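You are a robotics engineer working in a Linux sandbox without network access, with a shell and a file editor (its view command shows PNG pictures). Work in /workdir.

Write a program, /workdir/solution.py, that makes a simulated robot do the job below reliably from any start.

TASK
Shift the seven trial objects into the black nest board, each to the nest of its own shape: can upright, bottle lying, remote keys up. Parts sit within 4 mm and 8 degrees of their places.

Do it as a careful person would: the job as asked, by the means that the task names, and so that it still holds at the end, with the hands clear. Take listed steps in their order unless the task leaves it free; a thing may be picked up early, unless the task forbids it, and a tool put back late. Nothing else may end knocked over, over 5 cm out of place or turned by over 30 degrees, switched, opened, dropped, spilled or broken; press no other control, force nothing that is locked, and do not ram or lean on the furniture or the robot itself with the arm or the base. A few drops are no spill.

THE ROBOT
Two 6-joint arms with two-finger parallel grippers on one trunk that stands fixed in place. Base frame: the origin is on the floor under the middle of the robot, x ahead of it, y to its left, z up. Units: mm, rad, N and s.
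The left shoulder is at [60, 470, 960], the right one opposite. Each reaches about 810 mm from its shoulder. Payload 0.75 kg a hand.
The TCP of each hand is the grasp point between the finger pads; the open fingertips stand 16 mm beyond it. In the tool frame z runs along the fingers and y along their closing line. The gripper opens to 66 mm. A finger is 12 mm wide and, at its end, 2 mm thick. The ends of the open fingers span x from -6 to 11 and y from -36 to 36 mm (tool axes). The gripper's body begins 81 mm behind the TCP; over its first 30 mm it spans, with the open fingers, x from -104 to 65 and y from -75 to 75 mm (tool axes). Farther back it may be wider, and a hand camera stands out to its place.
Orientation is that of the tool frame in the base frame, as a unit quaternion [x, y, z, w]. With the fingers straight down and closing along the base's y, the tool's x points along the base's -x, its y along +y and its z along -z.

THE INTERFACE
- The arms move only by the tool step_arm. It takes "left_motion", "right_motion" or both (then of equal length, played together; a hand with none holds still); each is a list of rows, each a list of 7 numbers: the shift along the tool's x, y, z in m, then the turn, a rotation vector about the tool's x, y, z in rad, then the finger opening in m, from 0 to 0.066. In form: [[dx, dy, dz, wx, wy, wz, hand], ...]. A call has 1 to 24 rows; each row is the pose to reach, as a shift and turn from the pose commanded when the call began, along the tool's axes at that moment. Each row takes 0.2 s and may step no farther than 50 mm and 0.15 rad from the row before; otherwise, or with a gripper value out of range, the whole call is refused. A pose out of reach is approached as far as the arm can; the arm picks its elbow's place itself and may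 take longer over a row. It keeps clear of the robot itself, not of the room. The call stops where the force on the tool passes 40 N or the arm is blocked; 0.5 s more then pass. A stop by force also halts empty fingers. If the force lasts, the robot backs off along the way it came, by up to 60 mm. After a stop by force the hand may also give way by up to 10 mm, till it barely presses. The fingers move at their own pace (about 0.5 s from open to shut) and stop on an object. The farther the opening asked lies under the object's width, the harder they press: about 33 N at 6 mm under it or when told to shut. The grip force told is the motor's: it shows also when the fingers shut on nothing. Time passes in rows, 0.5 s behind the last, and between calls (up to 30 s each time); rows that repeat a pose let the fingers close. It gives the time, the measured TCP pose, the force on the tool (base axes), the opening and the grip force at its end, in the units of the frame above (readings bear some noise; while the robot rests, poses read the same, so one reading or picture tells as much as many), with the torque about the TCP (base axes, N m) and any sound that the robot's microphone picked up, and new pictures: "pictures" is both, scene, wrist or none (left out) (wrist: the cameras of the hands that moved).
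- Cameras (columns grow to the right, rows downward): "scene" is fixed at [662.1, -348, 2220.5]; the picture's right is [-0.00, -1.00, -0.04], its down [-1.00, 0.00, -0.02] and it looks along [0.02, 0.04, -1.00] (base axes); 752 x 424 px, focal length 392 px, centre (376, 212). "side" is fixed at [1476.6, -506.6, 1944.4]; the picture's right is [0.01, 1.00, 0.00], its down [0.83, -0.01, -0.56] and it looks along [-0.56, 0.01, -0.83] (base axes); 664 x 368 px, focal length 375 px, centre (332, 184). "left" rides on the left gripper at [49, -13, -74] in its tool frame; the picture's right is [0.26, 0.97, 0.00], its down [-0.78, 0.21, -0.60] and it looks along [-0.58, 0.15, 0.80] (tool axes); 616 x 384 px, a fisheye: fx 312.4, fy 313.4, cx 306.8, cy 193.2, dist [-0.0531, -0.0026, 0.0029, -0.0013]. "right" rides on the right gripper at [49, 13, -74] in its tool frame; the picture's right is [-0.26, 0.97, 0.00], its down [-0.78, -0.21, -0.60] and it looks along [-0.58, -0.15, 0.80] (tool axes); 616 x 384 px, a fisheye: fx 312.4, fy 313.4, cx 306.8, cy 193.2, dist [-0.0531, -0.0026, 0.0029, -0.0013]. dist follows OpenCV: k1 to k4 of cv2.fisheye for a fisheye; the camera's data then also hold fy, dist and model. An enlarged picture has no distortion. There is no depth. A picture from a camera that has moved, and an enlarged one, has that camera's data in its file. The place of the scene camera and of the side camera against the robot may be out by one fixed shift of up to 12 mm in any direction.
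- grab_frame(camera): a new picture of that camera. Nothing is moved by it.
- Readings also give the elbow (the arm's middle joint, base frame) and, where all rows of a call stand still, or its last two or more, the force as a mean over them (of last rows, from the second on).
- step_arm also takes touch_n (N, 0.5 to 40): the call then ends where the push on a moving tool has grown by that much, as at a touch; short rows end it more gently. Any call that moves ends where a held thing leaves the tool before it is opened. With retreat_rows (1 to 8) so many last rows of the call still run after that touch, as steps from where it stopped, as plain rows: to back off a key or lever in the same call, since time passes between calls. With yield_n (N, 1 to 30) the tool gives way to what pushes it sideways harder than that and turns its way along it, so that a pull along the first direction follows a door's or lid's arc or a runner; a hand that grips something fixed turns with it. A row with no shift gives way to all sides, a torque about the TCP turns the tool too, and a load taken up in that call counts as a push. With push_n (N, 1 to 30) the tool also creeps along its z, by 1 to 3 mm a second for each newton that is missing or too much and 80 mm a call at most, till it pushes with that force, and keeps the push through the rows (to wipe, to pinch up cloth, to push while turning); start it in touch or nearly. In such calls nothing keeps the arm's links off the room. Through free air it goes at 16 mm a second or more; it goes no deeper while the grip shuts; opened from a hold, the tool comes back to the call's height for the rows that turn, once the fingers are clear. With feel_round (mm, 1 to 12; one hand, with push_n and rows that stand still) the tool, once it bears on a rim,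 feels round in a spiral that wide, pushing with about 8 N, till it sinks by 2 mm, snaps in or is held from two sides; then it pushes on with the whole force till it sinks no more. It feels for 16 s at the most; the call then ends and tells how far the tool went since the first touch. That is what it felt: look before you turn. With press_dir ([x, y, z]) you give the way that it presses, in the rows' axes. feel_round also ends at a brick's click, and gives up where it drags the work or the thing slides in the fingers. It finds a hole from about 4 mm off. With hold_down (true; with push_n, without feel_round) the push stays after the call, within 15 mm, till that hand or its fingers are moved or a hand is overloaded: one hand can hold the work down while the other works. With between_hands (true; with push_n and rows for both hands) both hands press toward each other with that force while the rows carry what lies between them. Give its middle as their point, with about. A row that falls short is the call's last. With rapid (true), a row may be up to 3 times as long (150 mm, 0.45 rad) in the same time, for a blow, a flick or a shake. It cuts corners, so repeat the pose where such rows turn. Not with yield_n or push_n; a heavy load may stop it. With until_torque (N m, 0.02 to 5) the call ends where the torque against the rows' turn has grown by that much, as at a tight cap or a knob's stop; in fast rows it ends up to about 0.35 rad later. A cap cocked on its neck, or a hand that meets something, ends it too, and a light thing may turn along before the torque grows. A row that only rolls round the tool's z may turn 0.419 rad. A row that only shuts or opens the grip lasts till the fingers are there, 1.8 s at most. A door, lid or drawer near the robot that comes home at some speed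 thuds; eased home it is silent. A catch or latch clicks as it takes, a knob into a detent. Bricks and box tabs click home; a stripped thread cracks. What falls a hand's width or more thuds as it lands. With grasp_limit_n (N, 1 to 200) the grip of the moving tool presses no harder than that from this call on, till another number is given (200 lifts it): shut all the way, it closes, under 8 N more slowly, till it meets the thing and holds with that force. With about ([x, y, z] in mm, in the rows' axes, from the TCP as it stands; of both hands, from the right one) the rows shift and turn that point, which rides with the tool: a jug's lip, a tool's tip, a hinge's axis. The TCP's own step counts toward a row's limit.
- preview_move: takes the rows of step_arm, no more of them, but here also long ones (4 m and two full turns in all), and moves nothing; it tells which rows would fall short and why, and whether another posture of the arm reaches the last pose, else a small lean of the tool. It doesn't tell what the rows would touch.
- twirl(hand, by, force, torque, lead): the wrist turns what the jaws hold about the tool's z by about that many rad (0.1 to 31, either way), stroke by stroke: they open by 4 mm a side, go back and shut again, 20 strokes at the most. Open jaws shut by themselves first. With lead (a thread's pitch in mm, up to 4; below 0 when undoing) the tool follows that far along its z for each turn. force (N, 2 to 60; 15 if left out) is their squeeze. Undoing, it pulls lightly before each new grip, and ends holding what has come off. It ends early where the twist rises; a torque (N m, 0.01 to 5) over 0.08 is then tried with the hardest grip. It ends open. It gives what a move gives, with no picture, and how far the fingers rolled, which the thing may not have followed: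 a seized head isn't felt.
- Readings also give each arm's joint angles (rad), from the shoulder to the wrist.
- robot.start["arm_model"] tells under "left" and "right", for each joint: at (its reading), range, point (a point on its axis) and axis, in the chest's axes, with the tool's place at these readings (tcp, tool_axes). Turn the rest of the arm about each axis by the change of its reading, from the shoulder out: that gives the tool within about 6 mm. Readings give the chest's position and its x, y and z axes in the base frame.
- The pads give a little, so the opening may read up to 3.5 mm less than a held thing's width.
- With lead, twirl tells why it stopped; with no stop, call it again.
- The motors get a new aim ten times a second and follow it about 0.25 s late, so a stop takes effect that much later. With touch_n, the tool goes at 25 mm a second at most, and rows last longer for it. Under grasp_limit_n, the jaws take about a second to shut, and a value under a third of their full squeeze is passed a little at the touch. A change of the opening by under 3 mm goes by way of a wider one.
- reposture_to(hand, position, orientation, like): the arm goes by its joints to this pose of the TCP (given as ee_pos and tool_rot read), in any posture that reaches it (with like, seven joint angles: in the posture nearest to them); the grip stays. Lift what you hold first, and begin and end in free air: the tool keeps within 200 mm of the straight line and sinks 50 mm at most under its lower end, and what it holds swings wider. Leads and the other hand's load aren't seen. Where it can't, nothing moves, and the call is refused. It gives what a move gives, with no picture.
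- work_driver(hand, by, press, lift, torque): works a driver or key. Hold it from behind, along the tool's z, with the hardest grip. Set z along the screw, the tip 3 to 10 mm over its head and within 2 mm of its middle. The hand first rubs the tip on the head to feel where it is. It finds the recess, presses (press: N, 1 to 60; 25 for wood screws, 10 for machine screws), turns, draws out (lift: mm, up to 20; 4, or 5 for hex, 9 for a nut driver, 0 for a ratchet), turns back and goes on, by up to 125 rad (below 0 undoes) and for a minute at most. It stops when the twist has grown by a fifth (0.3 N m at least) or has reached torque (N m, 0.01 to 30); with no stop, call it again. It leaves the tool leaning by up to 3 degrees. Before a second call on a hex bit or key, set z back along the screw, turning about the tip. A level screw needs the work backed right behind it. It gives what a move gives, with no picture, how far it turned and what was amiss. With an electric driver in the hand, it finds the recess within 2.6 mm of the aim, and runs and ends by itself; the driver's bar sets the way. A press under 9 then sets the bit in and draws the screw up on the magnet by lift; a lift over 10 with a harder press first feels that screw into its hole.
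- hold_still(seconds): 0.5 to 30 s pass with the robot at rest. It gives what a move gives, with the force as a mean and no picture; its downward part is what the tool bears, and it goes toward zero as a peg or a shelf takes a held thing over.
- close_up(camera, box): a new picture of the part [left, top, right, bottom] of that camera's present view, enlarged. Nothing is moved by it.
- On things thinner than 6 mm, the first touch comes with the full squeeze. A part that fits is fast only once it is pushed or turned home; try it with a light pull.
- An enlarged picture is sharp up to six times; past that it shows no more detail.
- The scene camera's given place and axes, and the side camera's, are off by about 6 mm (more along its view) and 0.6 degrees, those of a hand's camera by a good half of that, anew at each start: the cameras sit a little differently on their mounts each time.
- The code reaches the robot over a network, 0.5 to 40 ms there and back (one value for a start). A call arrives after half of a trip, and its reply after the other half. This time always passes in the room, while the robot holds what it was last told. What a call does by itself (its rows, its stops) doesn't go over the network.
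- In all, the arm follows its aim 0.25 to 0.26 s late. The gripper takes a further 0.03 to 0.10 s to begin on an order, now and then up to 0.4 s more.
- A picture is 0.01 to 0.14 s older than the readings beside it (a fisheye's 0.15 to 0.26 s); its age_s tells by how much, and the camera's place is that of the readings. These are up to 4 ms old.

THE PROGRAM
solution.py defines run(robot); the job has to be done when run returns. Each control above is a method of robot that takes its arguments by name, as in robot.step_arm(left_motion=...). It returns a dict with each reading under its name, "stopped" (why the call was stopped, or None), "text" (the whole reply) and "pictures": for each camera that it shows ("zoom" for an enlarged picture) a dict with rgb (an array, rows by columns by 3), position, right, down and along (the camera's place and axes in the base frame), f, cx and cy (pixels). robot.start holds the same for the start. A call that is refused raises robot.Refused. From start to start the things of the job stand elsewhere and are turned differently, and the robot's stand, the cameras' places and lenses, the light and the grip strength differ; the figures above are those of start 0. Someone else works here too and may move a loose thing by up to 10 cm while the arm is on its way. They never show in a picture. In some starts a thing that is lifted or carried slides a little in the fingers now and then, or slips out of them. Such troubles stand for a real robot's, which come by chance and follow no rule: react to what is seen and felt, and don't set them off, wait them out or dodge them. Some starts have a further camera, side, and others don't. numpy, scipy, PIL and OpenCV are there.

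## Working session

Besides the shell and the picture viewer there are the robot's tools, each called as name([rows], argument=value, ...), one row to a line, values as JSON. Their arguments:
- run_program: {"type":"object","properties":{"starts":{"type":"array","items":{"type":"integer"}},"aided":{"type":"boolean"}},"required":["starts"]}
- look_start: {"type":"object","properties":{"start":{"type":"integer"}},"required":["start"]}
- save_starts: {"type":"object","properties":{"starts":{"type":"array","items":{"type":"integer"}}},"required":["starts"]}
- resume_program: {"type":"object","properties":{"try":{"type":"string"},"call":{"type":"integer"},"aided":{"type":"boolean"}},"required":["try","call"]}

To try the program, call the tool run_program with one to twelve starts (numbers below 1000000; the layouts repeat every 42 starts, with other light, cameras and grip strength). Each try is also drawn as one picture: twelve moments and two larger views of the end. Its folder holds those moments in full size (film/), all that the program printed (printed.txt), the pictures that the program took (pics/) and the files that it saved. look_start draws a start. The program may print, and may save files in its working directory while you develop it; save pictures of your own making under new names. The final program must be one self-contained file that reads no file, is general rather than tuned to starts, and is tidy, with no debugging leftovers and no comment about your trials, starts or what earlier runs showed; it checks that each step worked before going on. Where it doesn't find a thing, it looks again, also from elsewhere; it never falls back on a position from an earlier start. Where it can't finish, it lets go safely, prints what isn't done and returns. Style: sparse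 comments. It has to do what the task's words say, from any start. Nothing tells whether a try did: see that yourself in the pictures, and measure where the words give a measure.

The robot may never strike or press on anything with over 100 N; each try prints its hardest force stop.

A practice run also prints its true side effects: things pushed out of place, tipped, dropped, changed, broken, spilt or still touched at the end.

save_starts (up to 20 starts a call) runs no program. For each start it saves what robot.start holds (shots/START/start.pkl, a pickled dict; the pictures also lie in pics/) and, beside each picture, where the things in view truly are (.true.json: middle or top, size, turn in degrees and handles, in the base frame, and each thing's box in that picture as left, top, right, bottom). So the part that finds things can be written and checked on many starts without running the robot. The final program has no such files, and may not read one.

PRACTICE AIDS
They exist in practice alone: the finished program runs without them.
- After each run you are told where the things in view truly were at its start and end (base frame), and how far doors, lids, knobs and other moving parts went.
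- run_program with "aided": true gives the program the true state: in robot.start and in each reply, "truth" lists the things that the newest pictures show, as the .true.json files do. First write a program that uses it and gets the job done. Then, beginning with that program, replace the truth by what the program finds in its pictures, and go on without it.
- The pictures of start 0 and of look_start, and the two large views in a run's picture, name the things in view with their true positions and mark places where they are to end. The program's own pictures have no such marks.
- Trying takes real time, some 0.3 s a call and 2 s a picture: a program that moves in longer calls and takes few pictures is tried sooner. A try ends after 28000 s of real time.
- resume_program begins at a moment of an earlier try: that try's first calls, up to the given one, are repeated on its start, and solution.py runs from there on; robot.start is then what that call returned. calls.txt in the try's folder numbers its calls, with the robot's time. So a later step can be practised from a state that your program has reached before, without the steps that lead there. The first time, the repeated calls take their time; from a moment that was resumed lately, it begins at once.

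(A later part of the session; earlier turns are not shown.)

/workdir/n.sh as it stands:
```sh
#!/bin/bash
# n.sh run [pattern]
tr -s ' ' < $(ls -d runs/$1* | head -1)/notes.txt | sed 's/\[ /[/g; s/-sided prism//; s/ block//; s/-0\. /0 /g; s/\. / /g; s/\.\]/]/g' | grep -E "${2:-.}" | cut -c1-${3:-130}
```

```bash
cd /workdir && ./n.sh 028_start70 'PLAN|TROUBLE|found can|missing' 220 | head -60; cat show.py; cat tr.py; ls runs/028_start70 | head -30; cat runs/028_start70/printed.txt | head -30
```

```text
 6 found can 0.59 0.00 [-48.4 236.1 44 ] [0 0 1] 0.20
 7 missing []
 7 PLAN can right 0.37 True [-12 -0]
 33 PLAN can right 0.01 True [0 0.3]
 42 TROUBLE stopped in row 10 (right hand): the held thing left the tool; the commanded pose is now the measured one
 50 found can 0.78 0.00 [3.6 -125.7 39.2] [-1 0 0] 6.00
 50 missing []
 50 PLAN six right 0.21 True [-6 0.1]
 74 PLAN three right 1.41 True [24 -0]
 99 PLAN cube right 1.47 True [24 0]
126 PLAN bottle left 3.15 False [0 -0]
152 PLAN bottle right 0.12 True [-6 -0]
179 PLAN oval left 4.43 False [0 -0.1]
203 PLAN oval right 1.39 True [0 -0]
230 PLAN remote left 4.91 False [-12 -0.1]
255 PLAN remote right 0.92 True [12 -0]
285 PLAN can right 9.79 True [-36.1 28.2]
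290 TROUBLE the can is not where it was
315 found can 0.88 0.00 [-17.2 -127.3 36.1] [-1 0 0] 6.00
315 missing []
315 PLAN can right 6.14 True [-34.7 14.2]
319 TROUBLE the can is not where it was
344 found can 0.87 0.00 [-17.2 -127.4 36.2] [-1 0 0] 6.00
344 missing []
344 PLAN can right 5.91 True [-40.3 14.8]
348 TROUBLE the can is not where it was
357 found can 0.83 0.00 [-14.9 -136 37.1] [-1 0.1 0 ] 6.00
357 missing []
357 PLAN three right 0.11 True [-6 -1.4]
362 PLAN can right 5.92 True [-40.9 12.1]
365 TROUBLE the can is not where it was
373 found can 0.77 0.00 [-15.5 -136.2 37.2] [-1 0 0] 6.00
373 missing []
373 PLAN can right 5.34 True [-40.8 12.7]
377 TROUBLE the can is not where it was
385 found can 0.80 0.00 [-15.6 -136.2 37.3] [-1 0.1 0 ] 6.00
385 missing []
385 PLAN can right 4.98 True [-35.2 11.3]
389 TROUBLE the can is not where it was
398 found can 0.82 0.00 [-15 -136 37.5] [-0.9 0.4 0 ] 6.00
398 missing []
398 PLAN three right 0.09 True [0 1.6]
413 found can 0.84 0.00 [-14.9 -134.2 36.2] [-0.9 0.4 0.1] 6.00
413 missing []
425 found can 0.80 0.00 [-15 -135.8 37.3] [-0.9 0.4 0 ] 6.00
425 missing []
425 PLAN three right 0.11 True [-6 -1.1]
458 missing ['can']
from dev import *
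r=Run(sys.argv[1]); ids=[int(a) for a in sys.argv[2:] if a.lstrip('-').isdigit()]
save('v/a.png',mont([r.show(abs(i),i>0) for i in ids],3 if len(ids)!=4 else 2))
from dev import *
r=Run(sys.argv[1]); a,b=int(sys.argv[3]),int(sys.argv[4]); prev=None
for i,(n,k,rep) in enumerate(r.L):
    if a<=i<=b and isinstance(rep,dict):
        for t in rep.get('truth') or []:
            if sys.argv[2] in t['name']:
                s=(t['centre'],t['yaw'],t.get('tilt'),t.get('foot_top_z'))
                if s!=prev: print(i,n,*s,rep.get('left_width'),rep.get('right_width'))
                prev=s
calls.txt
film
film.png
log.pkl
notes.txt
pics
printed.txt
solution.py
states.pkl
Setback: stopped in row 10 (right hand): the held thing left the tool; the commanded pose is now the measured one
Setback: the can is not where it was
Setback: the can is not where it was
Setback: the can is not where it was
Setback: the can is not where it was
Setback: the can is not where it was
Setback: the can is not where it was
Not in their nests: can
```

```bash
cd /workdir && cat src/b_vision.py src/c_shapes.py
```

```text
from a_geometry import *
# ---------------------------------------------------------------- pictures

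RED, ORANGE, YELLOW, GREEN, CYAN, PURPLE, DARK, BRIGHT, ANY = range(9)
HUES = {RED: (2, 15), ORANGE: (22, 13), YELLOW: (46, 17), GREEN: (136, 45), CYAN: (200, 28), PURPLE: (261, 35)}


def tints(rgb):
    """For each pixel, how much it is of each colour, and how dark or bright."""
    hsv = cv2.cvtColor(rgb.reshape(1, -1, 3), cv2.COLOR_RGB2HSV)[0]
    vivid = np.clip((hsv[:, 1] * hsv[:, 2] / (hsv[:, 2] + 0.06) - 0.12) / 0.17, 0, 1)
    layers = [vivid * np.clip((width - abs((hsv[:, 0] - hue + 180) % 360 - 180)) / (0.4 * width), 0, 1)
              for hue, width in HUES.values()]
    light = np.log(rgb.reshape(-1, 3).mean(1) + 0.08)
    return np.stack(layers + [-light, light], -1).reshape(rgb.shape[:-1] + (8,))


class View:
    """An undistorted picture, white-balanced on the table, with the camera's pose and what rides in front of it."""

    def __init__(self, picture, pose, screens=()):
        rgb = picture['rgb'].astype(np.float32) / 255
        some = rgb[::5, ::5].reshape(-1, 3)
        pale = some[(some.min(1) > 0.72 * some.max(1)) & (some.max(1) > 0.5) & (some.max(1) < 0.98)]
        if len(pale) > 200:
            rgb /= np.median(pale / pale.mean(1, keepdims=True), 0)
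        self.rgb = cv2.GaussianBlur(rgb, (0, 0), 0.7)
        self.f, self.middle = picture['f'], np.array([picture['cx'], picture['cy']]) - 0.5
        self.size = np.array(rgb.shape[1::-1])
        self.pose = self.prior = pose
        self.screens, self.backdrop = screens, None
        self._layers = None

    def moved(self, pose, screens):
        view = copy.copy(self)
        view.pose = view.prior = pose
        view.screens, view.backdrop = screens, None
        return view

    @property
    def eye(self):
        return self.pose[:3, 3]

    @property
    def layers(self):
        if self._layers is None:
            self._layers = tints(self.rgb)
        return self._layers

    def project(self, points):
        local = (points - self.eye) @ self.pose[:3, :3]
        return self.middle + self.f * local[..., :2] / np.maximum(local[..., 2:], 1.0)

    def ground(self, pixels, z):
        rays = np.c_[(pixels - self.middle) / self.f, np.ones(len(pixels))] @ self.pose[:3, :3].T
        return self.eye + rays * ((z - self.eye[2]) / np.minimum(rays[:, 2], -1e-3))[:, None]

    def shows(self, pixels, margin=3):
        return ((pixels > margin) & (pixels < self.size - 1 - margin)).all(-1)

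    def read(self, pixels):
        grid = pixels.reshape(len(pixels), -1, 2).astype(np.float32)
        return cv2.remap(self.rgb, grid, None, cv2.INTER_LINEAR, borderMode=cv2.BORDER_REPLICATE)

    def tint(self, points, kind):
        flat = self.project(points)
        return tints(self.read(flat))[:, 0, kind] * self.shows(flat)

    def blobs(self, colour, z):
        """Middles and areas of the patches of a colour, taken to lie at height z."""
        mask = cv2.morphologyEx((self.layers[..., colour] > 0.5).astype(np.uint8), cv2.MORPH_OPEN, np.ones((2, 2)))
        _, _, stats, middles = cv2.connectedComponentsWithStats(mask)
        points = self.ground(middles[1:], z)
        depth = (points - self.eye) @ self.pose[:3, 2]
        return points, stats[1:, 4] * (depth / self.f) ** 2 * depth / (self.eye[2] - z)

    def outline(self, corners, kind, step=6):
        """Points round the silhouette of a convex shape: place, outward normal in the picture, kind."""
        if ((corners - self.eye) @ self.pose[:3, 2]).min() < 8:
            return np.zeros((0, 6))
        flat = self.project(corners)
        order = cv2.convexHull(flat.astype(np.float32), returnPoints=False)[:, 0]
        side = np.roll(flat[order], -1, 0) - flat[order]
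        length = norm(side) + 1e-9
        ends = np.cumsum(length)
        count = int(np.clip(ends[-1] / step, min(32, ends[-1] / 2 + 4), 400))
        along = (np.arange(count) + 0.5) * ends[-1] / count
        k = np.searchsorted(ends, along)
        back = ((ends[k] - along) / length[k])[:, None]
        points = back * corners[order[k]] + (1 - back) * corners[np.roll(order, -1)[k]]
        return np.c_[points, side[k, ::-1] * [1, -1] / length[k, None], np.full(count, kind)]

    def within(self, corners, points, margin=0.0):
        hull = cv2.convexHull(self.project(corners).astype(np.float32))[:, 0].astype(float)
        return beyond(hull, self.project(points)) < -margin if len(hull) > 2 else np.zeros(len(points), bool)

    def edges(self, samples, reach):
        """For each outline point, the offset in pixels to the nearest fitting edge, and whether there is one."""
        pitch = max(1.0, reach / 14)
        half = int(np.ceil(reach / pitch)) + 3
        t = np.arange(-half, half + 1) * pitch
        normal, kind = samples[:, 3:5], samples[:, 5].astype(int)
        line = self.project(samples[:, :3])[:, None] + t[:, None] * normal[:, None]
        aside = (normal[:, ::-1] * [1.5, -1.5])[:, None]
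        rgb = (self.read(line) + self.read(line + aside) + self.read(line - aside)) / 3
        level = np.take_along_axis(tints(rgb), np.minimum(kind, BRIGHT)[:, None, None], 2)[..., 0]
        inside, outside = (level[:, 1:-5] + level[:, 2:-4]) / 2, (level[:, 4:-2] + level[:, 5:-1]) / 2
        slope = norm(rgb[:, 2:] - rgb[:, :-2])
        contrast = (slope / (norm(rgb[:, 1:-1]) + 0.15))[:, 2:-2] / 0.07
        shaded = np.minimum(contrast * (0.6 + 0.4 * inside), 1.05 + 0.25 * inside)
        coloured = np.maximum((inside - outside) / 0.3, shaded)
        step = np.select([kind[:, None] < DARK, kind[:, None] < ANY], [coloured, (inside - outside) / 0.13], contrast)
        step = step * self.shows(line[:, 3:-3])
        best = (np.sqrt(np.maximum(step, 0)) * np.exp(-0.7 * (t[3:-3] / reach) ** 2)).argmax(1)
        rows = np.arange(len(best))
        found = step[rows, best] > 1
        best = best + 1 + np.stack([slope[rows, best + k] for k in (1, 2, 3)]).argmax(0)
        a, b, c = (slope[rows, best + k] for k in (-1, 0, 1))
        return t[best + 1] + pitch * np.clip((c - a) / np.maximum(4 * b - 2 * a - 2 * c, 1e-6), -0.5, 0.5), found


def camera_pose(picture):
    axes = np.column_stack([picture[k] for k in ('right', 'down', 'along')])
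    return frame(picture['position'], spin(turn_of(axes)))


class Item:
    """A shape to be fitted to a picture: where it is expected, and how surely (None: fixed)."""

    def __init__(self, shape, pose, doubt=None):
        self.shape, self.prior, self.pose, self.doubt = shape, pose, pose, doubt
        self.seen, self.match, self.merit, self.error = 0, 0.0, 0.0, doubt


def in_sight(view, points, item, others):
    """Which of an item's points lie in the picture and behind nothing else."""
    clear = view.shows(view.project(points))
    screens = [(solid, view.pose @ pose) for solid, pose in view.screens]
    for solid, pose in screens + [(m.shape.solid, m.pose) for m in others if m is not item and m.shape.solid]:
        clear[clear] = ~solid.hides(pose, view.eye, points[clear], 2.5)
    return clear


def visible(view, item, others):
    samples = item.shape.samples(view, item.pose)
    return samples[in_sight(view, samples[:, :3], item, others)]


def fit(view, items, reaches, doubt=None, others=()):
    """Moves the items, and the camera if it is in doubt, till their outlines lie on the picture's edges.

    Returns the covariance left in the camera's pose.
    """
    camera = Item(None, view.prior, doubt)
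    camera.pose = view.pose
    free = [m for m in [camera] + items if m.doubt is not None]
    slot = {id(m): slice(6 * k, 6 * k + 6) for k, m in enumerate(free)}
    prior = np.zeros((6 * len(free),) * 2)
    for m in free:
        prior[slot[id(m)], slot[id(m)]] = np.linalg.inv(m.doubt)
    for reach in reaches:
        rows, offsets, counts = [np.zeros((0, len(prior)))], [np.zeros(0)], []
        for item in items:
            samples = visible(view, item, [*items, *others])
            item.seen = len(samples)
            if item.seen:
                offset, found = view.edges(samples, reach)
                points, normal = samples[found, :3], samples[found, 3:5]
                local = (points - view.eye) @ view.pose[:3, :3]
                pull = np.c_[normal, -(normal * local[:, :2]).sum(1) / local[:, 2]] * view.f / local[:, 2:]
                pull = pull @ view.pose[:3, :3].T
                jac = np.zeros((len(points), len(prior)))
                for m, sign in ((camera, -1), (item, 1)):
                    if m.doubt is not None:
                        jac[:, slot[id(m)]] = sign * np.c_[pull, np.cross(points - m.pose[:3, 3], pull)]
                rows.append(jac)
                offsets.append(offset[found])
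            counts.append(len(offsets[-1]) if item.seen else 0)
        jac, offset = np.vstack(rows), np.concatenate(offsets)
        drift = np.concatenate([twist_to(m.pose, m.prior) for m in free] + [[]])
        change, noise = np.zeros(len(prior)), max(1.5, reach / 5)
        for scale in (reach, reach / 2, reach / 4, reach / 5):
            weight = 1 / (1 + ((offset - jac @ change) / max(scale, 1.2)) ** 2) ** 2 / noise ** 2
            info = prior + jac.T @ (jac * weight[:, None])
            change = np.linalg.solve(info, prior @ drift + jac.T @ (weight * offset))
        for m in free:
            m.pose = twisted(m.pose, change[slot[id(m)]])
        view.pose = camera.pose
    error = np.linalg.inv(info)
    for m in free:
        m.error = error[slot[id(m)], slot[id(m)]]
    for item, left in zip(items, np.split(offset - jac @ change, np.cumsum(counts))):
        item.match = (abs(left) < 0.6 * reaches[-1]).sum() / max(item.seen, 1)
    return camera.error
from b_vision import *
# ---------------------------------------------------------------- shapes

TABLE = 750.0
BOARD_TOP, NEST_FLOOR = 16.0, 6.0


def line_points(loop, outs, normals, others, kind, step=2.5):
    """Points along a closed 3D loop: place, tangent, outward way, the two faces' normals, kind."""
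    rows = []
    for a, b, out, n, m in zip(loop, np.roll(loop, -1, 0), *np.broadcast_arrays(outs, normals, others, loop)[:3]):
        count = max(1, round(norm(b - a) / step))
        rows += [np.r_[a + (b - a) * (k + 0.5) / count, (b - a) / norm(b - a), out, n, m, kind] for k in range(count)]
    return np.array(rows)


def disc(x, y, z, radius, kind):
    outline = ring(12, radius)
    return line_points(at_height(outline + [x, y], z), at_height(outward(outline), 0), Z, Z, kind)


def hoop(radius, z, out, slope, kind):
    """A circle round the z axis on a face whose normal rises by slope; its edge faces up or down the face."""
    outline = ring(40, radius)
    radial = at_height(outward(outline), 0)
    normal = np.cos(slope) * radial + np.sin(slope) * Z
    return line_points(at_height(outline, z), out * (np.cos(slope) * Z - np.sin(slope) * radial), normal, normal, kind)


def section(x, half, corner):
    """A rounded square across the x axis."""
    arcs = ring(24, corner, phase=np.pi / 24)
    return np.c_[np.full(24, x), arcs + np.sign(arcs) * (half - corner)]


def bevelled(outline, low, high, bevel):
    return np.r_[at_height(outline, low + bevel, high - bevel), at_height(grown(outline, -bevel), low, high)]


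def turns_about(axis, count):
    return [spin(axis * 2 * np.pi * k / count) for k in range(count)]


class Shape:
    """A trial object.

    parts: convex bodies seen by their silhouettes; lines: edges on its faces; mark: its colour, points that show
    it and the largest area of it; turns: rotations that leave it the same; rests: other ways it can lie; holds:
    closing axis, middle and cost of each way to grip it; depths: how far down the fingertips go; fair: the share
    of its edges that a picture must bear out.
    """

    def __init__(self, name, parts, lines, mark, turns, rests, holds, depths=(22, 14), fair=0.72):
        self.name, self.parts, self.lines = name, parts, np.vstack(lines)
        self.colour, self.core, self.area = mark
        self.solidly = name != 'can'
        self.turns = np.array([frame(rot=turn) for turn in turns])
        self.rests, self.holds, self.depths, self.fair = [np.eye(3)] + rests, holds, depths, fair
        self.solid = Solid(np.vstack([corners for corners, _ in parts]))
        self.corners = self.solid.corners

    @functools.lru_cache(None)
    def attitudes(self, tilt):
        """All different ways to lie, level or tilted by so much."""
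        step = 5 / norm(self.corners).max()
        leans = [spin(rot_z(a * np.pi / 2) @ X * tilt) for a in range(4 if tilt else 1)]
        found = np.zeros((0, 3, 3))
        for rest, lean, a in itertools.product(self.rests, leans, np.arange(0, 2 * np.pi, step)):
            rot = rot_z(a) @ lean @ rest
            if np.einsum('aij,bij->ab', found, rot @ self.turns[:, :3, :3]).max(initial=0) < 1 + 2 * np.cos(0.6 * step):
                found = np.concatenate([found, [rot]])
        return found

    def uprightness(self, pose):
        """For each of its turns, the cosine of the tilt that a pose then has."""
        return self.turns[:, 2, :3] @ pose[2, :3]

    def resting(self, point, rot):
        return frame(point - Z * (self.corners @ rot[2]).min(), rot)

    def tipped(self):
        """Poses, in its own frame, in which it stands on a flat stretch of its rim, ready to be let down upright."""
        foot, ways = self.corners.min(0) * Z, at_height(ring(24, 1), 0)
        rim = self.solid.crossing(foot + Z, ways)[1]
        tilt = (21 if self.name == 'can' else 36) * DEG
        return np.array([self.resting(foot, spin(np.cross(Z, way) * tilt)) for way in ways[rim < 1.02 * rim.min()]])

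    def samples(self, view, pose):
        parts = [(place(pose, corners), kind) for corners, kind in self.parts]
        found = []
        for corners, kind in parts:
            rim = view.outline(corners, kind)
            for other, _ in parts:
                if other is not corners and len(rim):
                    rim = rim[~view.within(other, rim[:, :3], -1)]
            if view.backdrop is not None and len(rim):
                rim = rim[~view.within(view.backdrop, rim[:, :3], -4)]
            found.append(rim)
        lines = self.lines[::int(np.clip(1.7 * norm(pose[:3, 3] - view.eye) / view.f, 1, 3))]
        points = place(pose, lines[:, :3])
        tangent, out, first, second = (lines[:, k:k + 3] @ pose[:3, :3].T for k in (3, 6, 9, 12))
        sight = (view.eye - points) / norm(view.eye - points)[:, None]
        facing = np.minimum((first * sight).sum(1), (second * sight).sum(1)) > 0.15
        flat = view.project(points)
        normal = (view.project(points + tangent) - flat)[:, ::-1] * [1, -1]
        facing &= norm(normal) > 0.2
        normal *= (np.sign((normal * (view.project(points + out) - flat)).sum(1)) / (norm(normal) + 1e-9))[:, None]
        return np.vstack(found + [np.c_[points, normal, lines[:, 15]][facing]])


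def across(degrees, middle=(0, 0, 0), cost=0.0):
    return [(rot_z(a * DEG) @ X, rot_z(a * DEG) @ middle, cost) for a in degrees]


def block(name, colour, outline, height, turns, holds):
    sides = at_height(outward(outline), 0)
    lines = [line_points(at_height(grown(outline, -0.35), z * (height - 0.7) / 2), sides, sides, z * Z, ANY)
             for z in (1, -1)]
    if len(outline) < 8:
        for corner, a, b in zip(outline, sides, np.roll(sides, 1, 0)):
            lines.append(line_points(at_height(corner[None], 2 - height / 2, height / 2 - 2), a - b, a, b, ANY, 5.0))
    widest = sides[np.argmin((sides[:, :2] * outline).sum(1))]
    core = 0.6 * at_height(outline, -height / 2, height / 2)
    turns = [turn @ flip for turn in turns for flip in turns_about(X, 2)]
    return Shape(name, [(bevelled(outline, -height / 2, height / 2, 0.7), colour)], lines, (colour, core, 6000),
                 turns, [spin(np.cross(widest, -Z) * np.pi / 2)], holds + [(Z, 0 * Z, 0.5)])


def can():
    profile = [(23, -44), (24.7, -36.5), (24.7, 29.3), (21.7, 38.1), (20.9, 43)]
    body = np.vstack([at_height(ring(32, radius), z) for radius, z in profile])
    lines = [hoop(19.8, 43.8, -1, np.pi / 2, DARK), hoop(18.35, 40.8, -1, 2.5, DARK), hoop(21.7, 38.1, 1, 0.4, RED),
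             hoop(24.7, 29.8, -1, 0.2, RED), hoop(24.7, 23.8, 1, 0, ANY), hoop(24.7, -28.3, -1, 0, RED)]
    holds = [hold for z, cost in ((0, 0), (21, 1), (-26, 2)) for hold in across(range(0, 180, 15), z * Z, cost)]
    return Shape('can', [(body, ANY)], lines, (RED, 30 * Z[None], 6000), turns_about(Z, 24), [rot_y(np.pi / 2)],
                 holds, (38, 30), 0.56)


def bottle():
    waist = section(0, 17.7, 6.2)
    body = np.vstack([section(-57.5, 15.3, 5.3), waist - 55.5 * X, waist + 16.4 * X, section(43, 7.9, 7.9)])
    cap = np.vstack([section(x, 11.4, 11.4) for x in (44.7, 57.3)])
    sides = np.c_[np.zeros(24), outward(waist[:, 1:])]
    label = [line_points(waist + x * X, np.sign(x) * X, sides, sides, ANY) for x in (-29, 8.2)]
    core = np.vstack([section(x, 8, 8)[::6] for x in (-13, -3)])
    holds = [(axis, x * X, cost) for axis in (Y, Z) for x, cost in ((-8, 0), (6, 0.5), (-24, 0.5))]
    return Shape('bottle', [(body, ANY), (cap, ANY)], label, (CYAN, core, 9000), turns_about(X, 4), [],
                 holds, fair=0.68)


def remote():
    keys = [disc(x, y, 10, 4, BRIGHT) for x in (15.5, 1.5, -12.5) for y in (-7, 7)] + [disc(33.8, 0, 10, 6, RED)]
    holds = [(Y, x * X, cost) for x, cost in ((2, 0), (18, 0.5), (-14, 0.5))]
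    return Shape('remote', [(bevelled(REMOTE, -9.5, 8.3, 1.2), ANY)], keys, (RED, np.array([(33.8, 0, 10)]), 250),
                 [np.eye(3)], [], holds, (22,))


SQUARE, TRIANGLE, HEXAGON, OVAL = ring(4, 24.04, phase=np.pi / 4), ring(3, 23.55), ring(6, 20), ring(16, 27, 14)
BOTTLE, REMOTE = mirrored([(57.5, 12), (25.5, 18), (-57.5, 18)]), mirrored([(50, 12), (44, 18), (-50, 14)])
CUBE_TURNS = [turn @ roll for turn in turns_about(Z, 4) for roll in turns_about(np.ones(3) / 3 ** 0.5, 3)]
SHAPES = [
    block('cube', YELLOW, SQUARE, 34, CUBE_TURNS, across((0, 90))),
    block('three-sided prism', GREEN, TRIANGLE, 36, turns_about(Z, 3), across((0, 120, 240), 5.9 * X)),
    block('six-sided prism', PURPLE, HEXAGON, 42, turns_about(Z, 6),
          across((30, 90, 150)) + across((0, 60, 120), cost=6)),
    block('oval block', ORANGE, OVAL, 30, turns_about(Z, 2), across((90,)) + across((0,), cost=3)),
    remote(), bottle(), can()]


class Board:
    """The nest board; its origin is on the table under its middle, its long side along y."""

    nests = {
        'can': (ring(32, 25), frame([-44, -116, NEST_FLOOR]), RED),
        'cube': (SQUARE, frame([-44, -52, NEST_FLOOR]), YELLOW),
        'three-sided prism': (TRIANGLE, frame([-49.9, 4, NEST_FLOOR]), GREEN),
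        'six-sided prism': (HEXAGON, frame([-44, 60, NEST_FLOOR]), PURPLE),
        'oval block': (OVAL, frame([-44, 118, NEST_FLOOR]), ORANGE),
        'bottle': (BOTTLE, frame([50, 75, NEST_FLOOR], rot_z(-np.pi / 2)), CYAN),
        'remote': (REMOTE, frame([50, -75, NEST_FLOOR], rot_z(-np.pi / 2)), BRIGHT),
    }
    corners = at_height(np.vstack([ring(16, 5) + [x, y] for x in (-85, 85) for y in (-150, 150)]), 0, BOARD_TOP)
    solid, fair = Solid(corners), 0.55

    def __init__(self, only=None):
        nests = [self.nests[name] for name in only or self.nests]
        wall = (1, 0), (1, 7.8), (2.7, 9.9)
        self.loops = [([place(pose, at_height(grown(outline, by), z)) for by, z in wall], colour)
                      for outline, pose, colour in nests]
        screws = [(at_height(ring(12, 3.3) + [x, y], 16.4), BRIGHT) for x in (-82, 82) for y in (-147, 147)]
        self.plain = [] if only else screws + [(self.corners, DARK)]

    def sunk(self, points):
        """How deep any of some points, given in the board's frame, lies in the board or the table."""
        gaps = [beyond(outline, place(inverse(pose), points)[:, :2]) for outline, pose, _ in self.nests.values()]
        hollow = np.min(gaps, 0) < 5
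        over = (abs(points[:, :2]) < self.corners.max(0)[:2] - 4).all(1)
        return (over * np.where(hollow, NEST_FLOOR, BOARD_TOP) - points[:, 2]).max()

    def samples(self, view, pose):
        found = [np.zeros((0, 6))] + [view.outline(place(pose, corners), kind) for corners, kind in self.plain]
        for loops, colour in self.loops:
            loops = [place(pose, loop) for loop in loops]
            for loop in loops:
                rim = view.outline(loop, colour)
                if len(rim):
                    others = [view.within(other, rim[:, :3]) for other in loops if other is not loop]
                    found.append(rim[others[0] & others[1]])
            if len(rim):
                rim = rim[~view.within(loops[1], rim[:, :3], -3.5)]
                found.append(np.c_[rim[:, :5], np.full(len(rim), DARK)])
        return np.vstack(found)


BOARD = Board()
```

```bash
cd /workdir && sed -n 40,52p runs/028_start70/calls.txt | cut -c1-160; sed -n 285,322p runs/028_start70/calls.txt | cut -c1-140; python3 tr.py 028_start70 can 30 470; cat dev.py
```

```text
40 82.6 s step_arm
41 84.0 s step_arm
42 86.7 s step_arm
43 88.5 s step_arm
44 90.2 s reposture_to
45 90.2 s close_up
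46 91.0 s close_up
47 95.5 s step_arm
48 95.5 s close_up
49 107.5 s step_arm
50 107.5 s close_up
51 120.7 s step_arm
52 122.1 s step_arm
285 557.2 s close_up
286 566.7 s step_arm
287 572.1 s step_arm
288 573.2 s step_arm
289 574.5 s step_arm
290 574.6 s close_up
291 586.3 s step_arm
292 588.7 s reposture_to
293 588.8 s close_up
294 590.1 s close_up
295 594.7 s step_arm
296 594.8 s close_up
297 608.5 s step_arm
298 608.5 s close_up
299 624.0 s reposture_to
300 629.1 s step_arm
301 629.2 s close_up
302 632.4 s reposture_to
303 637.8 s step_arm
304 637.8 s close_up
305 640.6 s reposture_to
306 645.6 s step_arm
307 645.6 s close_up
308 648.5 s reposture_to
309 651.6 s step_arm
310 651.7 s close_up
311 663.7 s reposture_to
312 663.8 s close_up
313 664.0 s close_up
314 670.1 s close_up
315 672.2 s close_up
316 684.2 s step_arm
317 689.3 s step_arm
318 690.5 s step_arm
319 690.5 s close_up
320 701.3 s step_arm
321 703.6 s reposture_to
322 703.7 s close_up
30 step_arm [388.0, -338.0, 800.0] -143.0 0 [756.0, 844.0] 66.2 65.8
41 step_arm [389.0, -339.0, 800.0] -143.0 0 [756.0, 844.0] 66.2 48.7
42 step_arm [434.0, -345.0, 791.0] -70.0 90 [761.0, 821.0] 66.2 0.0
43 step_arm [434.0, -345.0, 791.0] -70.0 90 [762.0, 820.0] 66.2 0.0
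51 step_arm [828.0, 25.0, 901.0] -90.0 0 [750.0, 1052.0] 66.2 57.0
52 step_arm [434.0, -345.0, 791.0] -70.0 90 [762.0, 820.0] 66.2 57.0
52 step_arm [828.0, 25.0, 901.0] -90.0 0 [750.0, 1052.0] 66.2 57.0
53 close_up [434.0, -345.0, 791.0] -70.0 90 [762.0, 820.0] None None
53 close_up [828.0, 25.0, 901.0] -90.0 0 [750.0, 1052.0] None None
54 step_arm [434.0, -345.0, 791.0] -70.0 90 [762.0, 820.0] 66.2 57.0
54 step_arm [828.0, 25.0, 901.0] -90.0 0 [750.0, 1052.0] 66.2 57.0
55 close_up [434.0, -345.0, 791.0] -70.0 90 [762.0, 820.0] None None
55 close_up [828.0, 25.0, 901.0] -90.0 0 [750.0, 1052.0] None None
56 step_arm [434.0, -345.0, 791.0] -70.0 90 [762.0, 820.0] 66.2 57.0
56 step_arm [828.0, 25.0, 901.0] -90.0 0 [750.0, 1052.0] 66.2 57.0
57 step_arm [434.0, -345.0, 791.0] -70.0 90 [762.0, 820.0] 66.2 57.0
57 step_arm [828.0, 25.0, 901.0] -90.0 0 [750.0, 1052.0] 66.2 57.0
58 step_arm [434.0, -345.0, 791.0] -70.0 90 [762.0, 820.0] 66.2 33.6
58 step_arm [828.0, 25.0, 901.0] -90.0 0 [750.0, 1052.0] 66.2 33.6
59 step_arm [434.0, -345.0, 791.0] -70.0 90 [762.0, 820.0] 66.2 33.6
59 step_arm [828.0, 25.0, 901.0] -90.0 0 [750.0, 1052.0] 66.2 33.6
60 close_up [434.0, -345.0, 791.0] -70.0 90 [762.0, 820.0] None None
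60 close_up [828.0, 25.0, 901.0] -90.0 0 [750.0, 1052.0] None None
61 step_arm [434.0, -345.0, 791.0] -70.0 90 [762.0, 820.0] 66.2 33.6
61 step_arm [828.0, 25.0, 901.0] -90.0 0 [750.0, 1052.0] 66.2 33.6
62 step_arm [434.0, -345.0, 791.0] -70.0 90 [762.0, 820.0] 66.2 33.6
75 step_arm [828.0, 25.0, 901.0] -90.0 0 [750.0, 1052.0] 66.2 57.5
76 step_arm [434.0, -345.0, 791.0] -70.0 90 [762.0, 820.0] 66.2 57.5
76 step_arm [828.0, 25.0, 901.0] -90.0 0 [750.0, 1052.0] 66.2 57.5
77 step_arm [434.0, -345.0, 791.0] -70.0 90 [762.0, 820.0] 66.2 57.5
77 step_arm [828.0, 25.0, 901.0] -90.0 0 [750.0, 1052.0] 66.2 57.5
78 close_up [434.0, -345.0, 791.0] -70.0 90 [762.0, 820.0] None None
78 close_up [828.0, 25.0, 901.0] -90.0 0 [750.0, 1052.0] None None
79 step_arm [434.0, -345.0, 791.0] -70.0 90 [762.0, 820.0] 66.2 57.5
79 step_arm [828.0, 25.0, 901.0] -90.0 0 [750.0, 1052.0] 66.2 57.5
80 close_up [434.0, -345.0, 791.0] -70.0 90 [762.0, 820.0] None None
80 close_up [828.0, 25.0, 901.0] -90.0 0 [750.0, 1052.0] None None
81 step_arm [434.0, -345.0, 791.0] -70.0 90 [762.0, 820.0] 66.2 57.5
81 step_arm [828.0, 25.0, 901.0] -90.0 0 [750.0, 1052.0] 66.2 57.5
82 step_arm [434.0, -345.0, 791.0] -70.0 90 [762.0, 820.0] 66.2 57.5
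82 step_arm [828.0, 25.0, 901.0] -90.0 0 [750.0, 1052.0] 66.2 57.5
83 step_arm [434.0, -345.0, 791.0] -70.0 90 [762.0, 820.0] 66.2 33.5
83 step_arm [828.0, 25.0, 901.0] -90.0 0 [750.0, 1052.0] 66.2 33.5
84 step_arm [434.0, -345.0, 791.0] -70.0 90 [762.0, 820.0] 66.2 33.5
84 step_arm [828.0, 25.0, 901.0] -90.0 0 [750.0, 1052.0] 66.2 33.5
85 close_up [434.0, -345.0, 791.0] -70.0 90 [762.0, 820.0] None None
85 close_up [828.0, 25.0, 901.0] -90.0 0 [750.0, 1052.0] None None
86 step_arm [434.0, -345.0, 791.0] -70.0 90 [762.0, 820.0] 66.2 33.5
86 step_arm [828.0, 25.0, 901.0] -90.0 0 [750.0, 1052.0] 66.2 33.5
87 step_arm [434.0, -345.0, 791.0] -70.0 90 [762.0, 820.0] 66.2 33.5
102 step_arm [828.0, 25.0, 901.0] -90.0 0 [750.0, 1052.0] 66.2 55.9
103 step_arm [434.0, -345.0, 791.0] -70.0 90 [762.0, 820.0] 66.2 55.9
103 step_arm [828.0, 25.0, 901.0] -90.0 0 [750.0, 1052.0] 66.2 55.9
104 close_up [434.0, -345.0, 791.0] -70.0 90 [762.0, 820.0] None None
104 close_up [828.0, 25.0, 901.0] -90.0 0 [750.0, 1052.0] None None
105 step_arm [434.0, -345.0, 791.0] -70.0 90 [762.0, 820.0] 66.2 55.9
105 step_arm [828.0, 25.0, 901.0] -90.0 0 [750.0, 1052.0] 66.2 55.9
106 close_up [434.0, -345.0, 791.0] -70.0 90 [762.0, 820.0] None None
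106 close_up [828.0, 25.0, 901.0] -90.0 0 [750.0, 1052.0] None None
107 step_arm [434.0, -345.0, 791.0] -70.0 90 [762.0, 820.0] 66.2 55.9
107 step_arm [828.0, 25.0, 901.0] -90.0 0 [750.0, 1052.0] 66.2 55.9
108 step_arm [434.0, -345.0, 791.0] -70.0 90 [762.0, 820.0] 66.2 55.9
108 step_arm [828.0, 25.0, 901.0] -90.0 0 [750.0, 1052.0] 66.2 55.9
109 step_arm [434.0, -345.0, 791.0] -70.0 90 [762.0, 820.0] 66.2 32.7
109 step_arm [828.0, 25.0, 901.0] -90.0 0 [750.0, 1052.0] 66.2 32.7
110 step_arm [434.0, -345.0, 791.0] -70.0 90 [762.0, 820.0] 66.2 32.7
110 step_arm [828.0, 25.0, 901.0] -90.0 0 [750.0, 1052.0] 66.2 32.7
111 close_up [434.0, -345.0, 791.0] -70.0 90 [762.0, 820.0] None None
111 close_up [828.0, 25.0, 901.0] -90.0 0 [750.0, 1052.0] None None
112 step_arm [434.0, -345.0, 791.0] -70.0 90 [762.0, 820.0] 66.2 32.7
112 step_arm [828.0, 25.0, 901.0] -90.0 0 [750.0, 1052.0] 66.2 32.7
113 step_arm [434.0, -345.0, 791.0] -70.0 90 [762.0, 820.0] 66.2 32.7
129 step_arm [828.0, 25.0, 901.0] -90.0 0 [750.0, 1052.0] 66.2 49.8
130 step_arm [434.0, -345.0, 791.0] -70.0 90 [762.0, 820.0] 66.2 49.8
138 step_arm [828.0, 25.0, 901.0] -90.0 0 [750.0, 1052.0] 56.8 49.8
139 step_arm [434.0, -345.0, 791.0] -70.0 90 [762.0, 820.0] 34.7 49.8
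139 step_arm [828.0, 25.0, 901.0] -90.0 0 [750.0, 1052.0] 34.7 49.8
140 step_arm [434.0, -345.0, 791.0] -70.0 90 [762.0, 820.0] 34.7 49.8
182 step_arm [828.0, 25.0, 901.0] -90.0 0 [750.0, 1052.0] 49.7 51.8
183 step_arm [434.0, -345.0, 791.0] -70.0 90 [762.0, 820.0] 49.7 51.8
183 step_arm [828.0, 25.0, 901.0] -90.0 0 [750.0, 1052.0] 49.7 51.8
184 step_arm [434.0, -345.0, 791.0] -70.0 90 [762.0, 820.0] 49.7 51.8
184 step_arm [828.0, 25.0, 901.0] -90.0 0 [750.0, 1052.0] 49.7 51.8
185 close_up [434.0, -345.0, 791.0] -70.0 90 [762.0, 820.0] None None
185 close_up [828.0, 25.0, 901.0] -90.0 0 [750.0, 1052.0] None None
186 step_arm [434.0, -345.0, 791.0] -70.0 90 [762.0, 820.0] 49.7 51.8
186 step_arm [828.0, 25.0, 901.0] -90.0 0 [750.0, 1052.0] 49.7 51.8
187 close_up [434.0, -345.0, 791.0] -70.0 90 [762.0, 820.0] None None
187 close_up [828.0, 25.0, 901.0] -90.0 0 [750.0, 1052.0] None None
188 step_arm [434.0, -345.0, 791.0] -70.0 90 [762.0, 820.0] 49.7 51.8
188 step_arm [828.0, 25.0, 901.0] -90.0 0 [750.0, 1052.0] 49.7 51.8
189 step_arm [434.0, -345.0, 791.0] -70.0 90 [762.0, 820.0] 49.7 51.8
189 step_arm [828.0, 25.0, 901.0] -90.0 0 [750.0, 1052.0] 49.7 51.8
190 step_arm [434.0, -345.0, 791.0] -70.0 90 [762.0, 820.0] 26.3 51.8
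190 step_arm [828.0, 25.0, 901.0] -90.0 0 [750.0, 1052.0] 26.3 51.8
191 step_arm [434.0, -345.0, 791.0] -70.0 90 [762.0, 820.0] 26.3 51.8
191 step_arm [828.0, 25.0, 901.0] -90.0 0 [750.0, 1052.0] 26.3 51.8
192 close_up [434.0, -345.0, 791.0] -70.0 90 [762.0, 820.0] None None
192 close_up [828.0, 25.0, 901.0] -90.0 0 [750.0, 1052.0] None None
193 step_arm [434.0, -345.0, 791.0] -70.0 90 [762.0, 820.0] 26.3 51.8
233 step_arm [828.0, 25.0, 901.0] -90.0 0 [750.0, 1052.0] 55.0 43.3
234 step_arm [434.0, -345.0, 791.0] -70.0 90 [762.0, 820.0] 55.0 43.3
234 step_arm [828.0, 25.0, 901.0] -90.0 0 [750.0, 1052.0] 55.0 43.3
235 step_arm [434.0, -345.0, 791.0] -70.0 90 [762.0, 820.0] 55.0 43.3
235 step_arm [828.0, 25.0, 901.0] -90.0 0 [750.0, 1052.0] 55.0 43.3
236 close_up [434.0, -345.0, 791.0] -70.0 90 [762.0, 820.0] None None
236 close_up [828.0, 25.0, 901.0] -90.0 0 [750.0, 1052.0] None None
237 step_arm [434.0, -345.0, 791.0] -70.0 90 [762.0, 820.0] 55.0 43.3
237 step_arm [828.0, 25.0, 901.0] -90.0 0 [750.0, 1052.0] 55.0 43.3
238 close_up [434.0, -345.0, 791.0] -70.0 90 [762.0, 820.0] None None
238 close_up [828.0, 25.0, 901.0] -90.0 0 [750.0, 1052.0] None None
239 step_arm [434.0, -345.0, 791.0] -70.0 90 [762.0, 820.0] 55.0 43.3
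239 step_arm [828.0, 25.0, 901.0] -90.0 0 [750.0, 1052.0] 55.0 43.3
240 step_arm [434.0, -345.0, 791.0] -70.0 90 [762.0, 820.0] 55.0 43.3
240 step_arm [828.0, 25.0, 901.0] -90.0 0 [750.0, 1052.0] 55.0 43.3
241 step_arm [434.0, -345.0, 791.0] -70.0 90 [762.0, 820.0] 31.9 43.3
241 step_arm [828.0, 25.0, 901.0] -90.0 0 [750.0, 1052.0] 31.9 43.3
242 step_arm [434.0, -345.0, 791.0] -70.0 90 [762.0, 820.0] 31.9 43.3
242 step_arm [828.0, 25.0, 901.0] -90.0 0 [750.0, 1052.0] 31.9 43.3
243 close_up [434.0, -345.0, 791.0] -70.0 90 [762.0, 820.0] None None
243 close_up [828.0, 25.0, 901.0] -90.0 0 [750.0, 1052.0] None None
244 step_arm [434.0, -345.0, 791.0] -70.0 90 [762.0, 820.0] 31.9 43.3
244 step_arm [828.0, 25.0, 901.0] -90.0 0 [750.0, 1052.0] 31.9 43.3
245 step_arm [434.0, -345.0, 791.0] -70.0 90 [762.0, 820.0] 31.9 43.3
245 step_arm [828.0, 25.0, 901.0] -90.0 0 [750.0, 1052.0] 31.9 43.3
246 step_arm [434.0, -345.0, 791.0] -70.0 90 [762.0, 820.0] 31.9 43.3
246 step_arm [828.0, 25.0, 901.0] -90.0 0 [750.0, 1052.0] 31.9 43.3
247 close_up [434.0, -345.0, 791.0] -70.0 90 [762.0, 820.0] None None
247 close_up [828.0, 25.0, 901.0] -90.0 0 [750.0, 1052.0] None None
248 step_arm [434.0, -345.0, 791.0] -70.0 90 [762.0, 820.0] 31.9 43.3
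248 step_arm [828.0, 25.0, 901.0] -90.0 0 [750.0, 1052.0] 31.9 43.3
249 close_up [434.0, -345.0, 791.0] -70.0 90 [762.0, 820.0] None None
249 close_up [828.0, 25.0, 901.0] -90.0 0 [750.0, 1052.0] None None
250 step_arm [434.0, -345.0, 791.0] -70.0 90 [762.0, 820.0] 31.9 43.3
250 step_arm [828.0, 25.0, 901.0] -90.0 0 [750.0, 1052.0] 31.9 43.3
251 step_arm [434.0, -345.0, 791.0] -70.0 90 [762.0, 820.0] 31.9 43.3
251 step_arm [828.0, 25.0, 901.0] -90.0 0 [750.0, 1052.0] 31.9 43.3
252 step_arm [434.0, -345.0, 791.0] -70.0 90 [762.0, 820.0] 49.4 43.3
252 step_arm [828.0, 25.0, 901.0] -90.0 0 [750.0, 1052.0] 49.4 43.3
253 step_arm [434.0, -345.0, 791.0] -70.0 90 [762.0, 820.0] 49.4 43.3
253 step_arm [828.0, 25.0, 901.0] -90.0 0 [750.0, 1052.0] 49.4 43.3
254 close_up [434.0, -345.0, 791.0] -70.0 90 [762.0, 820.0] None None
254 close_up [828.0, 25.0, 901.0] -90.0 0 [750.0, 1052.0] None None
255 close_up [434.0, -345.0, 791.0] -70.0 90 [762.0, 820.0] None None
255 close_up [828.0, 25.0, 901.0] -90.0 0 [750.0, 1052.0] None None
256 step_arm [434.0, -345.0, 791.0] -70.0 90 [762.0, 820.0] 49.4 43.3
259 step_arm [828.0, 25.0, 901.0] -90.0 0 [750.0, 1052.0] 49.4 55.3
260 step_arm [434.0, -345.0, 791.0] -70.0 90 [762.0, 820.0] 49.4 55.3
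260 step_arm [828.0, 25.0, 901.0] -90.0 0 [750.0, 1052.0] 49.4 55.3
261 close_up [434.0, -345.0, 791.0] -70.0 90 [762.0, 820.0] None None
261 close_up [828.0, 25.0, 901.0] -90.0 0 [750.0, 1052.0] None None
262 step_arm [434.0, -345.0, 791.0] -70.0 90 [762.0, 820.0] 49.4 55.3
262 step_arm [828.0, 25.0, 901.0] -90.0 0 [750.0, 1052.0] 49.4 55.3
263 close_up [434.0, -345.0, 791.0] -70.0 90 [762.0, 820.0] None None
263 close_up [828.0, 25.0, 901.0] -90.0 0 [750.0, 1052.0] None None
264 step_arm [434.0, -345.0, 791.0] -70.0 90 [762.0, 820.0] 49.4 55.3
264 step_arm [828.0, 25.0, 901.0] -90.0 0 [750.0, 1052.0] 49.4 55.3
265 step_arm [434.0, -345.0, 791.0] -70.0 90 [762.0, 820.0] 49.4 55.3
265 step_arm [828.0, 25.0, 901.0] -90.0 0 [750.0, 1052.0] 49.4 55.3
266 step_arm [434.0, -345.0, 791.0] -70.0 90 [762.0, 820.0] 49.4 31.6
266 step_arm [828.0, 25.0, 901.0] -90.0 0 [750.0, 1052.0] 49.4 31.6
267 step_arm [434.0, -345.0, 791.0] -70.0 90 [762.0, 820.0] 49.4 31.6
267 step_arm [828.0, 25.0, 901.0] -90.0 0 [750.0, 1052.0] 49.4 31.6
268 close_up [434.0, -345.0, 791.0] -70.0 90 [762.0, 820.0] None None
268 close_up [828.0, 25.0, 901.0] -90.0 0 [750.0, 1052.0] None None
269 step_arm [434.0, -345.0, 791.0] -70.0 90 [762.0, 820.0] 49.4 31.6
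269 step_arm [828.0, 25.0, 901.0] -90.0 0 [750.0, 1052.0] 49.4 31.6
270 step_arm [434.0, -345.0, 791.0] -70.0 90 [762.0, 820.0] 49.4 31.6
274 step_arm [435.0, -345.0, 791.0] -70.0 91 [762.0, 821.0] 49.4 31.6
276 step_arm [424.0, -354.0, 791.0] -95.0 90 [762.0, 819.0] 49.4 31.6
278 step_arm [419.0, -353.0, 791.0] -86.0 90 [762.0, 819.0] 49.4 31.6
280 step_arm [419.0, -352.0, 791.0] -87.0 90 [762.0, 820.0] 49.4 31.6
282 step_arm [414.0, -353.0, 791.0] -86.0 90 [761.0, 821.0] 49.4 43.5
283 step_arm [414.0, -355.0, 791.0] -86.0 89 [761.0, 820.0] 49.4 43.6
306 step_arm [828.0, 25.0, 901.0] -90.0 0 [750.0, 1052.0] 65.6 65.6
307 close_up [414.0, -355.0, 791.0] -86.0 89 [761.0, 820.0] None None
307 close_up [828.0, 25.0, 901.0] -90.0 0 [750.0, 1052.0] None None
308 reposture_to [414.0, -355.0, 791.0] -86.0 89 [761.0, 820.0] 65.6 65.6
335 step_arm [828.0, 25.0, 901.0] -90.0 0 [750.0, 1052.0] 65.6 65.7
336 close_up [414.0, -355.0, 791.0] -86.0 89 [761.0, 820.0] None None
336 close_up [828.0, 25.0, 901.0] -90.0 0 [750.0, 1052.0] None None
337 reposture_to [414.0, -355.0, 791.0] -86.0 89 [761.0, 820.0] 65.6 65.7
450 step_arm [828.0, 25.0, 901.0] -90.0 0 [750.0, 1052.0] 65.6 65.6
451 close_up [414.0, -355.0, 791.0] -86.0 89 [761.0, 820.0] None None
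451 close_up [828.0, 25.0, 901.0] -90.0 0 [750.0, 1052.0] None None
452 reposture_to [414.0, -355.0, 791.0] -86.0 89 [761.0, 820.0] 65.6 65.6
import sys, glob, pickle, time, numpy as np, cv2
sys.path.insert(0,'/workdir/src'); np.set_printoptions(precision=2,suppress=True,linewidth=170)
from mont import *
from e_find import *
def overlay(view,samples,k=1,gamma=0.75):
    im=(255*np.clip(view.rgb,0,1)**gamma).astype(np.uint8)
    if k!=1: im=cv2.resize(im,None,fx=k,fy=k,interpolation=cv2.INTER_CUBIC)
    if len(samples):
        off,ok=view.edges(samples,4)
        for p,o,f in zip(view.project(samples[:,:3]),off,ok):
            c=(0,255,0) if f and abs(o)<2 else (255,0,255)
            cv2.circle(im,tuple(((p+.5)*k*16-8).astype(int)),16,c,-1,cv2.LINE_AA,4)
    return im
NM={'mini can':'can','mini bottle':'bottle','mini remote':'remote','wooden cube':'cube'}
SH={s.name:s for s in SHAPES}
def true_pose(t):
    n=NM.get(t['name'],t['name']); a=t['yaw']*DEG; c=np.array(t['centre'],float); c[2]=SH[n].resting(TABLE*Z,np.eye(3))[2,3]
    if n=='bottle': a+=np.pi
    if n in('oval block','six-sided prism','three-sided prism'): a+=np.pi/2
    if n=='three-sided prism': c-=rot_z(a)@[5.9,0,0]
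    return n,frame(c,rot_z(a))
def truths(T): return dict(true_pose(t) for t in T if NM.get(t['name'],t['name']) in SH)
def off(shape,a,b):
    return min((twist_to(a@t,b) for t in shape.turns),key=lambda w:norm(w[3:]))*[1,1,1,1/DEG,1/DEG,1/DEG]
class Run:
    def __init__(s,d):
        d=glob.glob('/workdir/runs/'+d+'*')[0]; s.d=d; s.L=pickle.load(open(d+'/log.pkl','rb')); s.S=pickle.load(open(d+'/states.pkl','rb'))
    def pic(s,i,cam='zoom'):
        p=s.L[i][2]['pictures'][cam]; return dict(p,rgb=cv2.imdecode(p['rgb'],1))
    def view(s,i,tool_frame=False):
        st=s.S[i]; fingers=[(Solid(finger_corners(st['width'],side)),inverse(st['mount'])) for side in (1,-1)]
        if tool_frame: return View(s.pic(i),st['mount'],fingers)
        if st['load']: fingers.append((SH[st['load']].solid,inverse(st['grip']@st['mount'])))
        return View(s.pic(i),st['tool']@st['mount'],fingers)
    def items(s,i):
        st=s.S[i]; return [Item(BOARD,st['board'])]+[Item(SH[n],p) for n,p in st['poses'].items() if p is not None and n!=st['load']]
    def show(s,i,dots=True):
        if i not in s.S: 
            p=s.pic(i); im=p['rgb'].copy()
        else:
            v=s.view(i); its=s.items(i); st=s.S[i]; S=[visible(v,m,its) for m in its]
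            if st['load']:
                v.screens=v.screens[:2]; S.append(visible(v,Item(SH[st['load']],st['tool']@inverse(st['grip'])),[]))
            im=overlay(v,np.vstack(S) if dots else [])
        cv2.putText(im,str(i),(5,25),0,0.8,(255,255,0),2); return im
```

View /workdir/runs/028_start70/film.png

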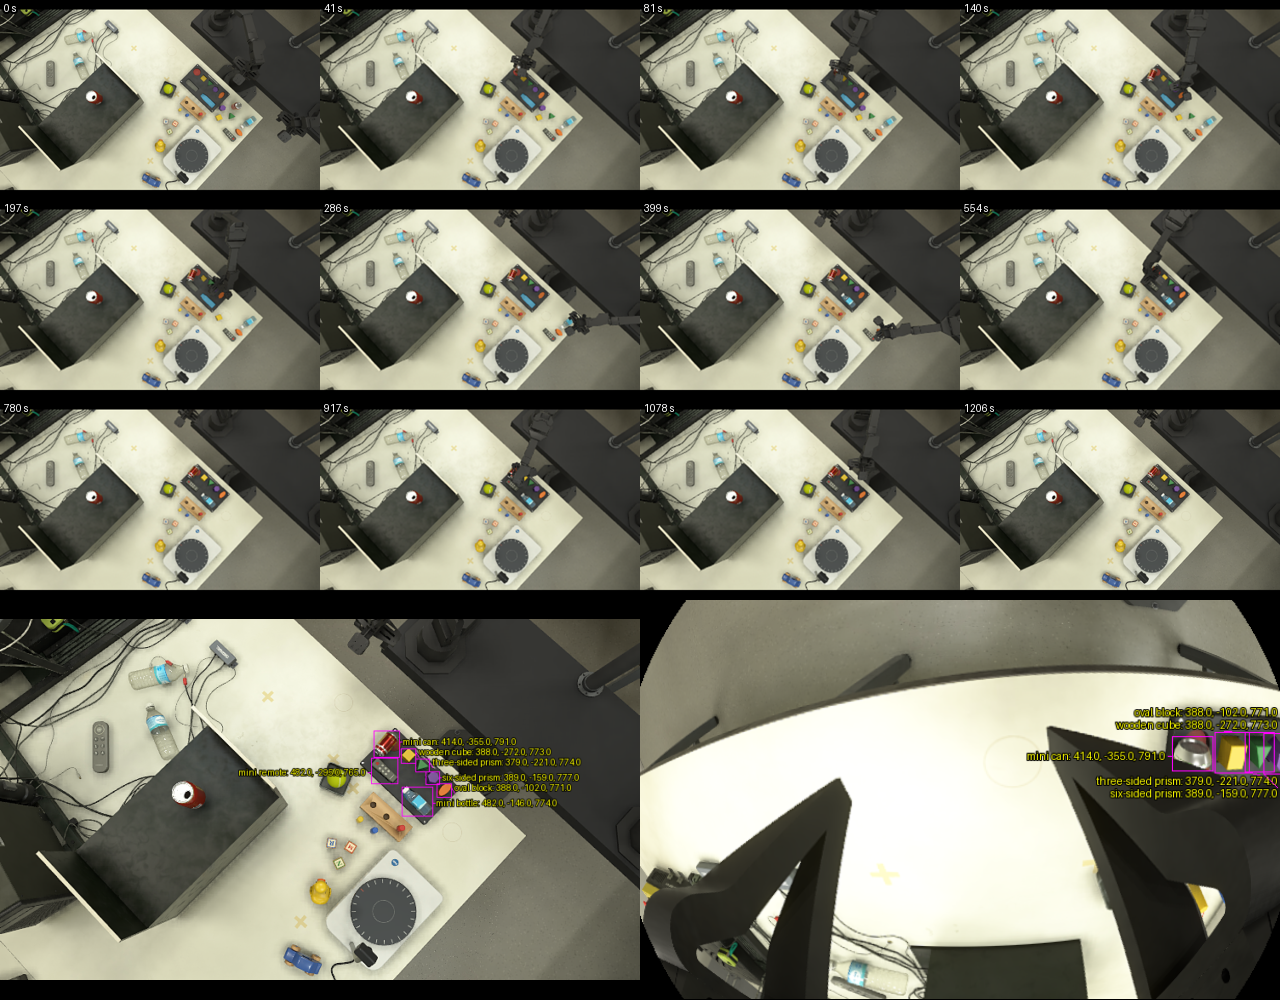

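```bash
cd /workdir && python3 show.py 028_start70 290 319 365 357 -365 -357
```

```text
(no output)
```

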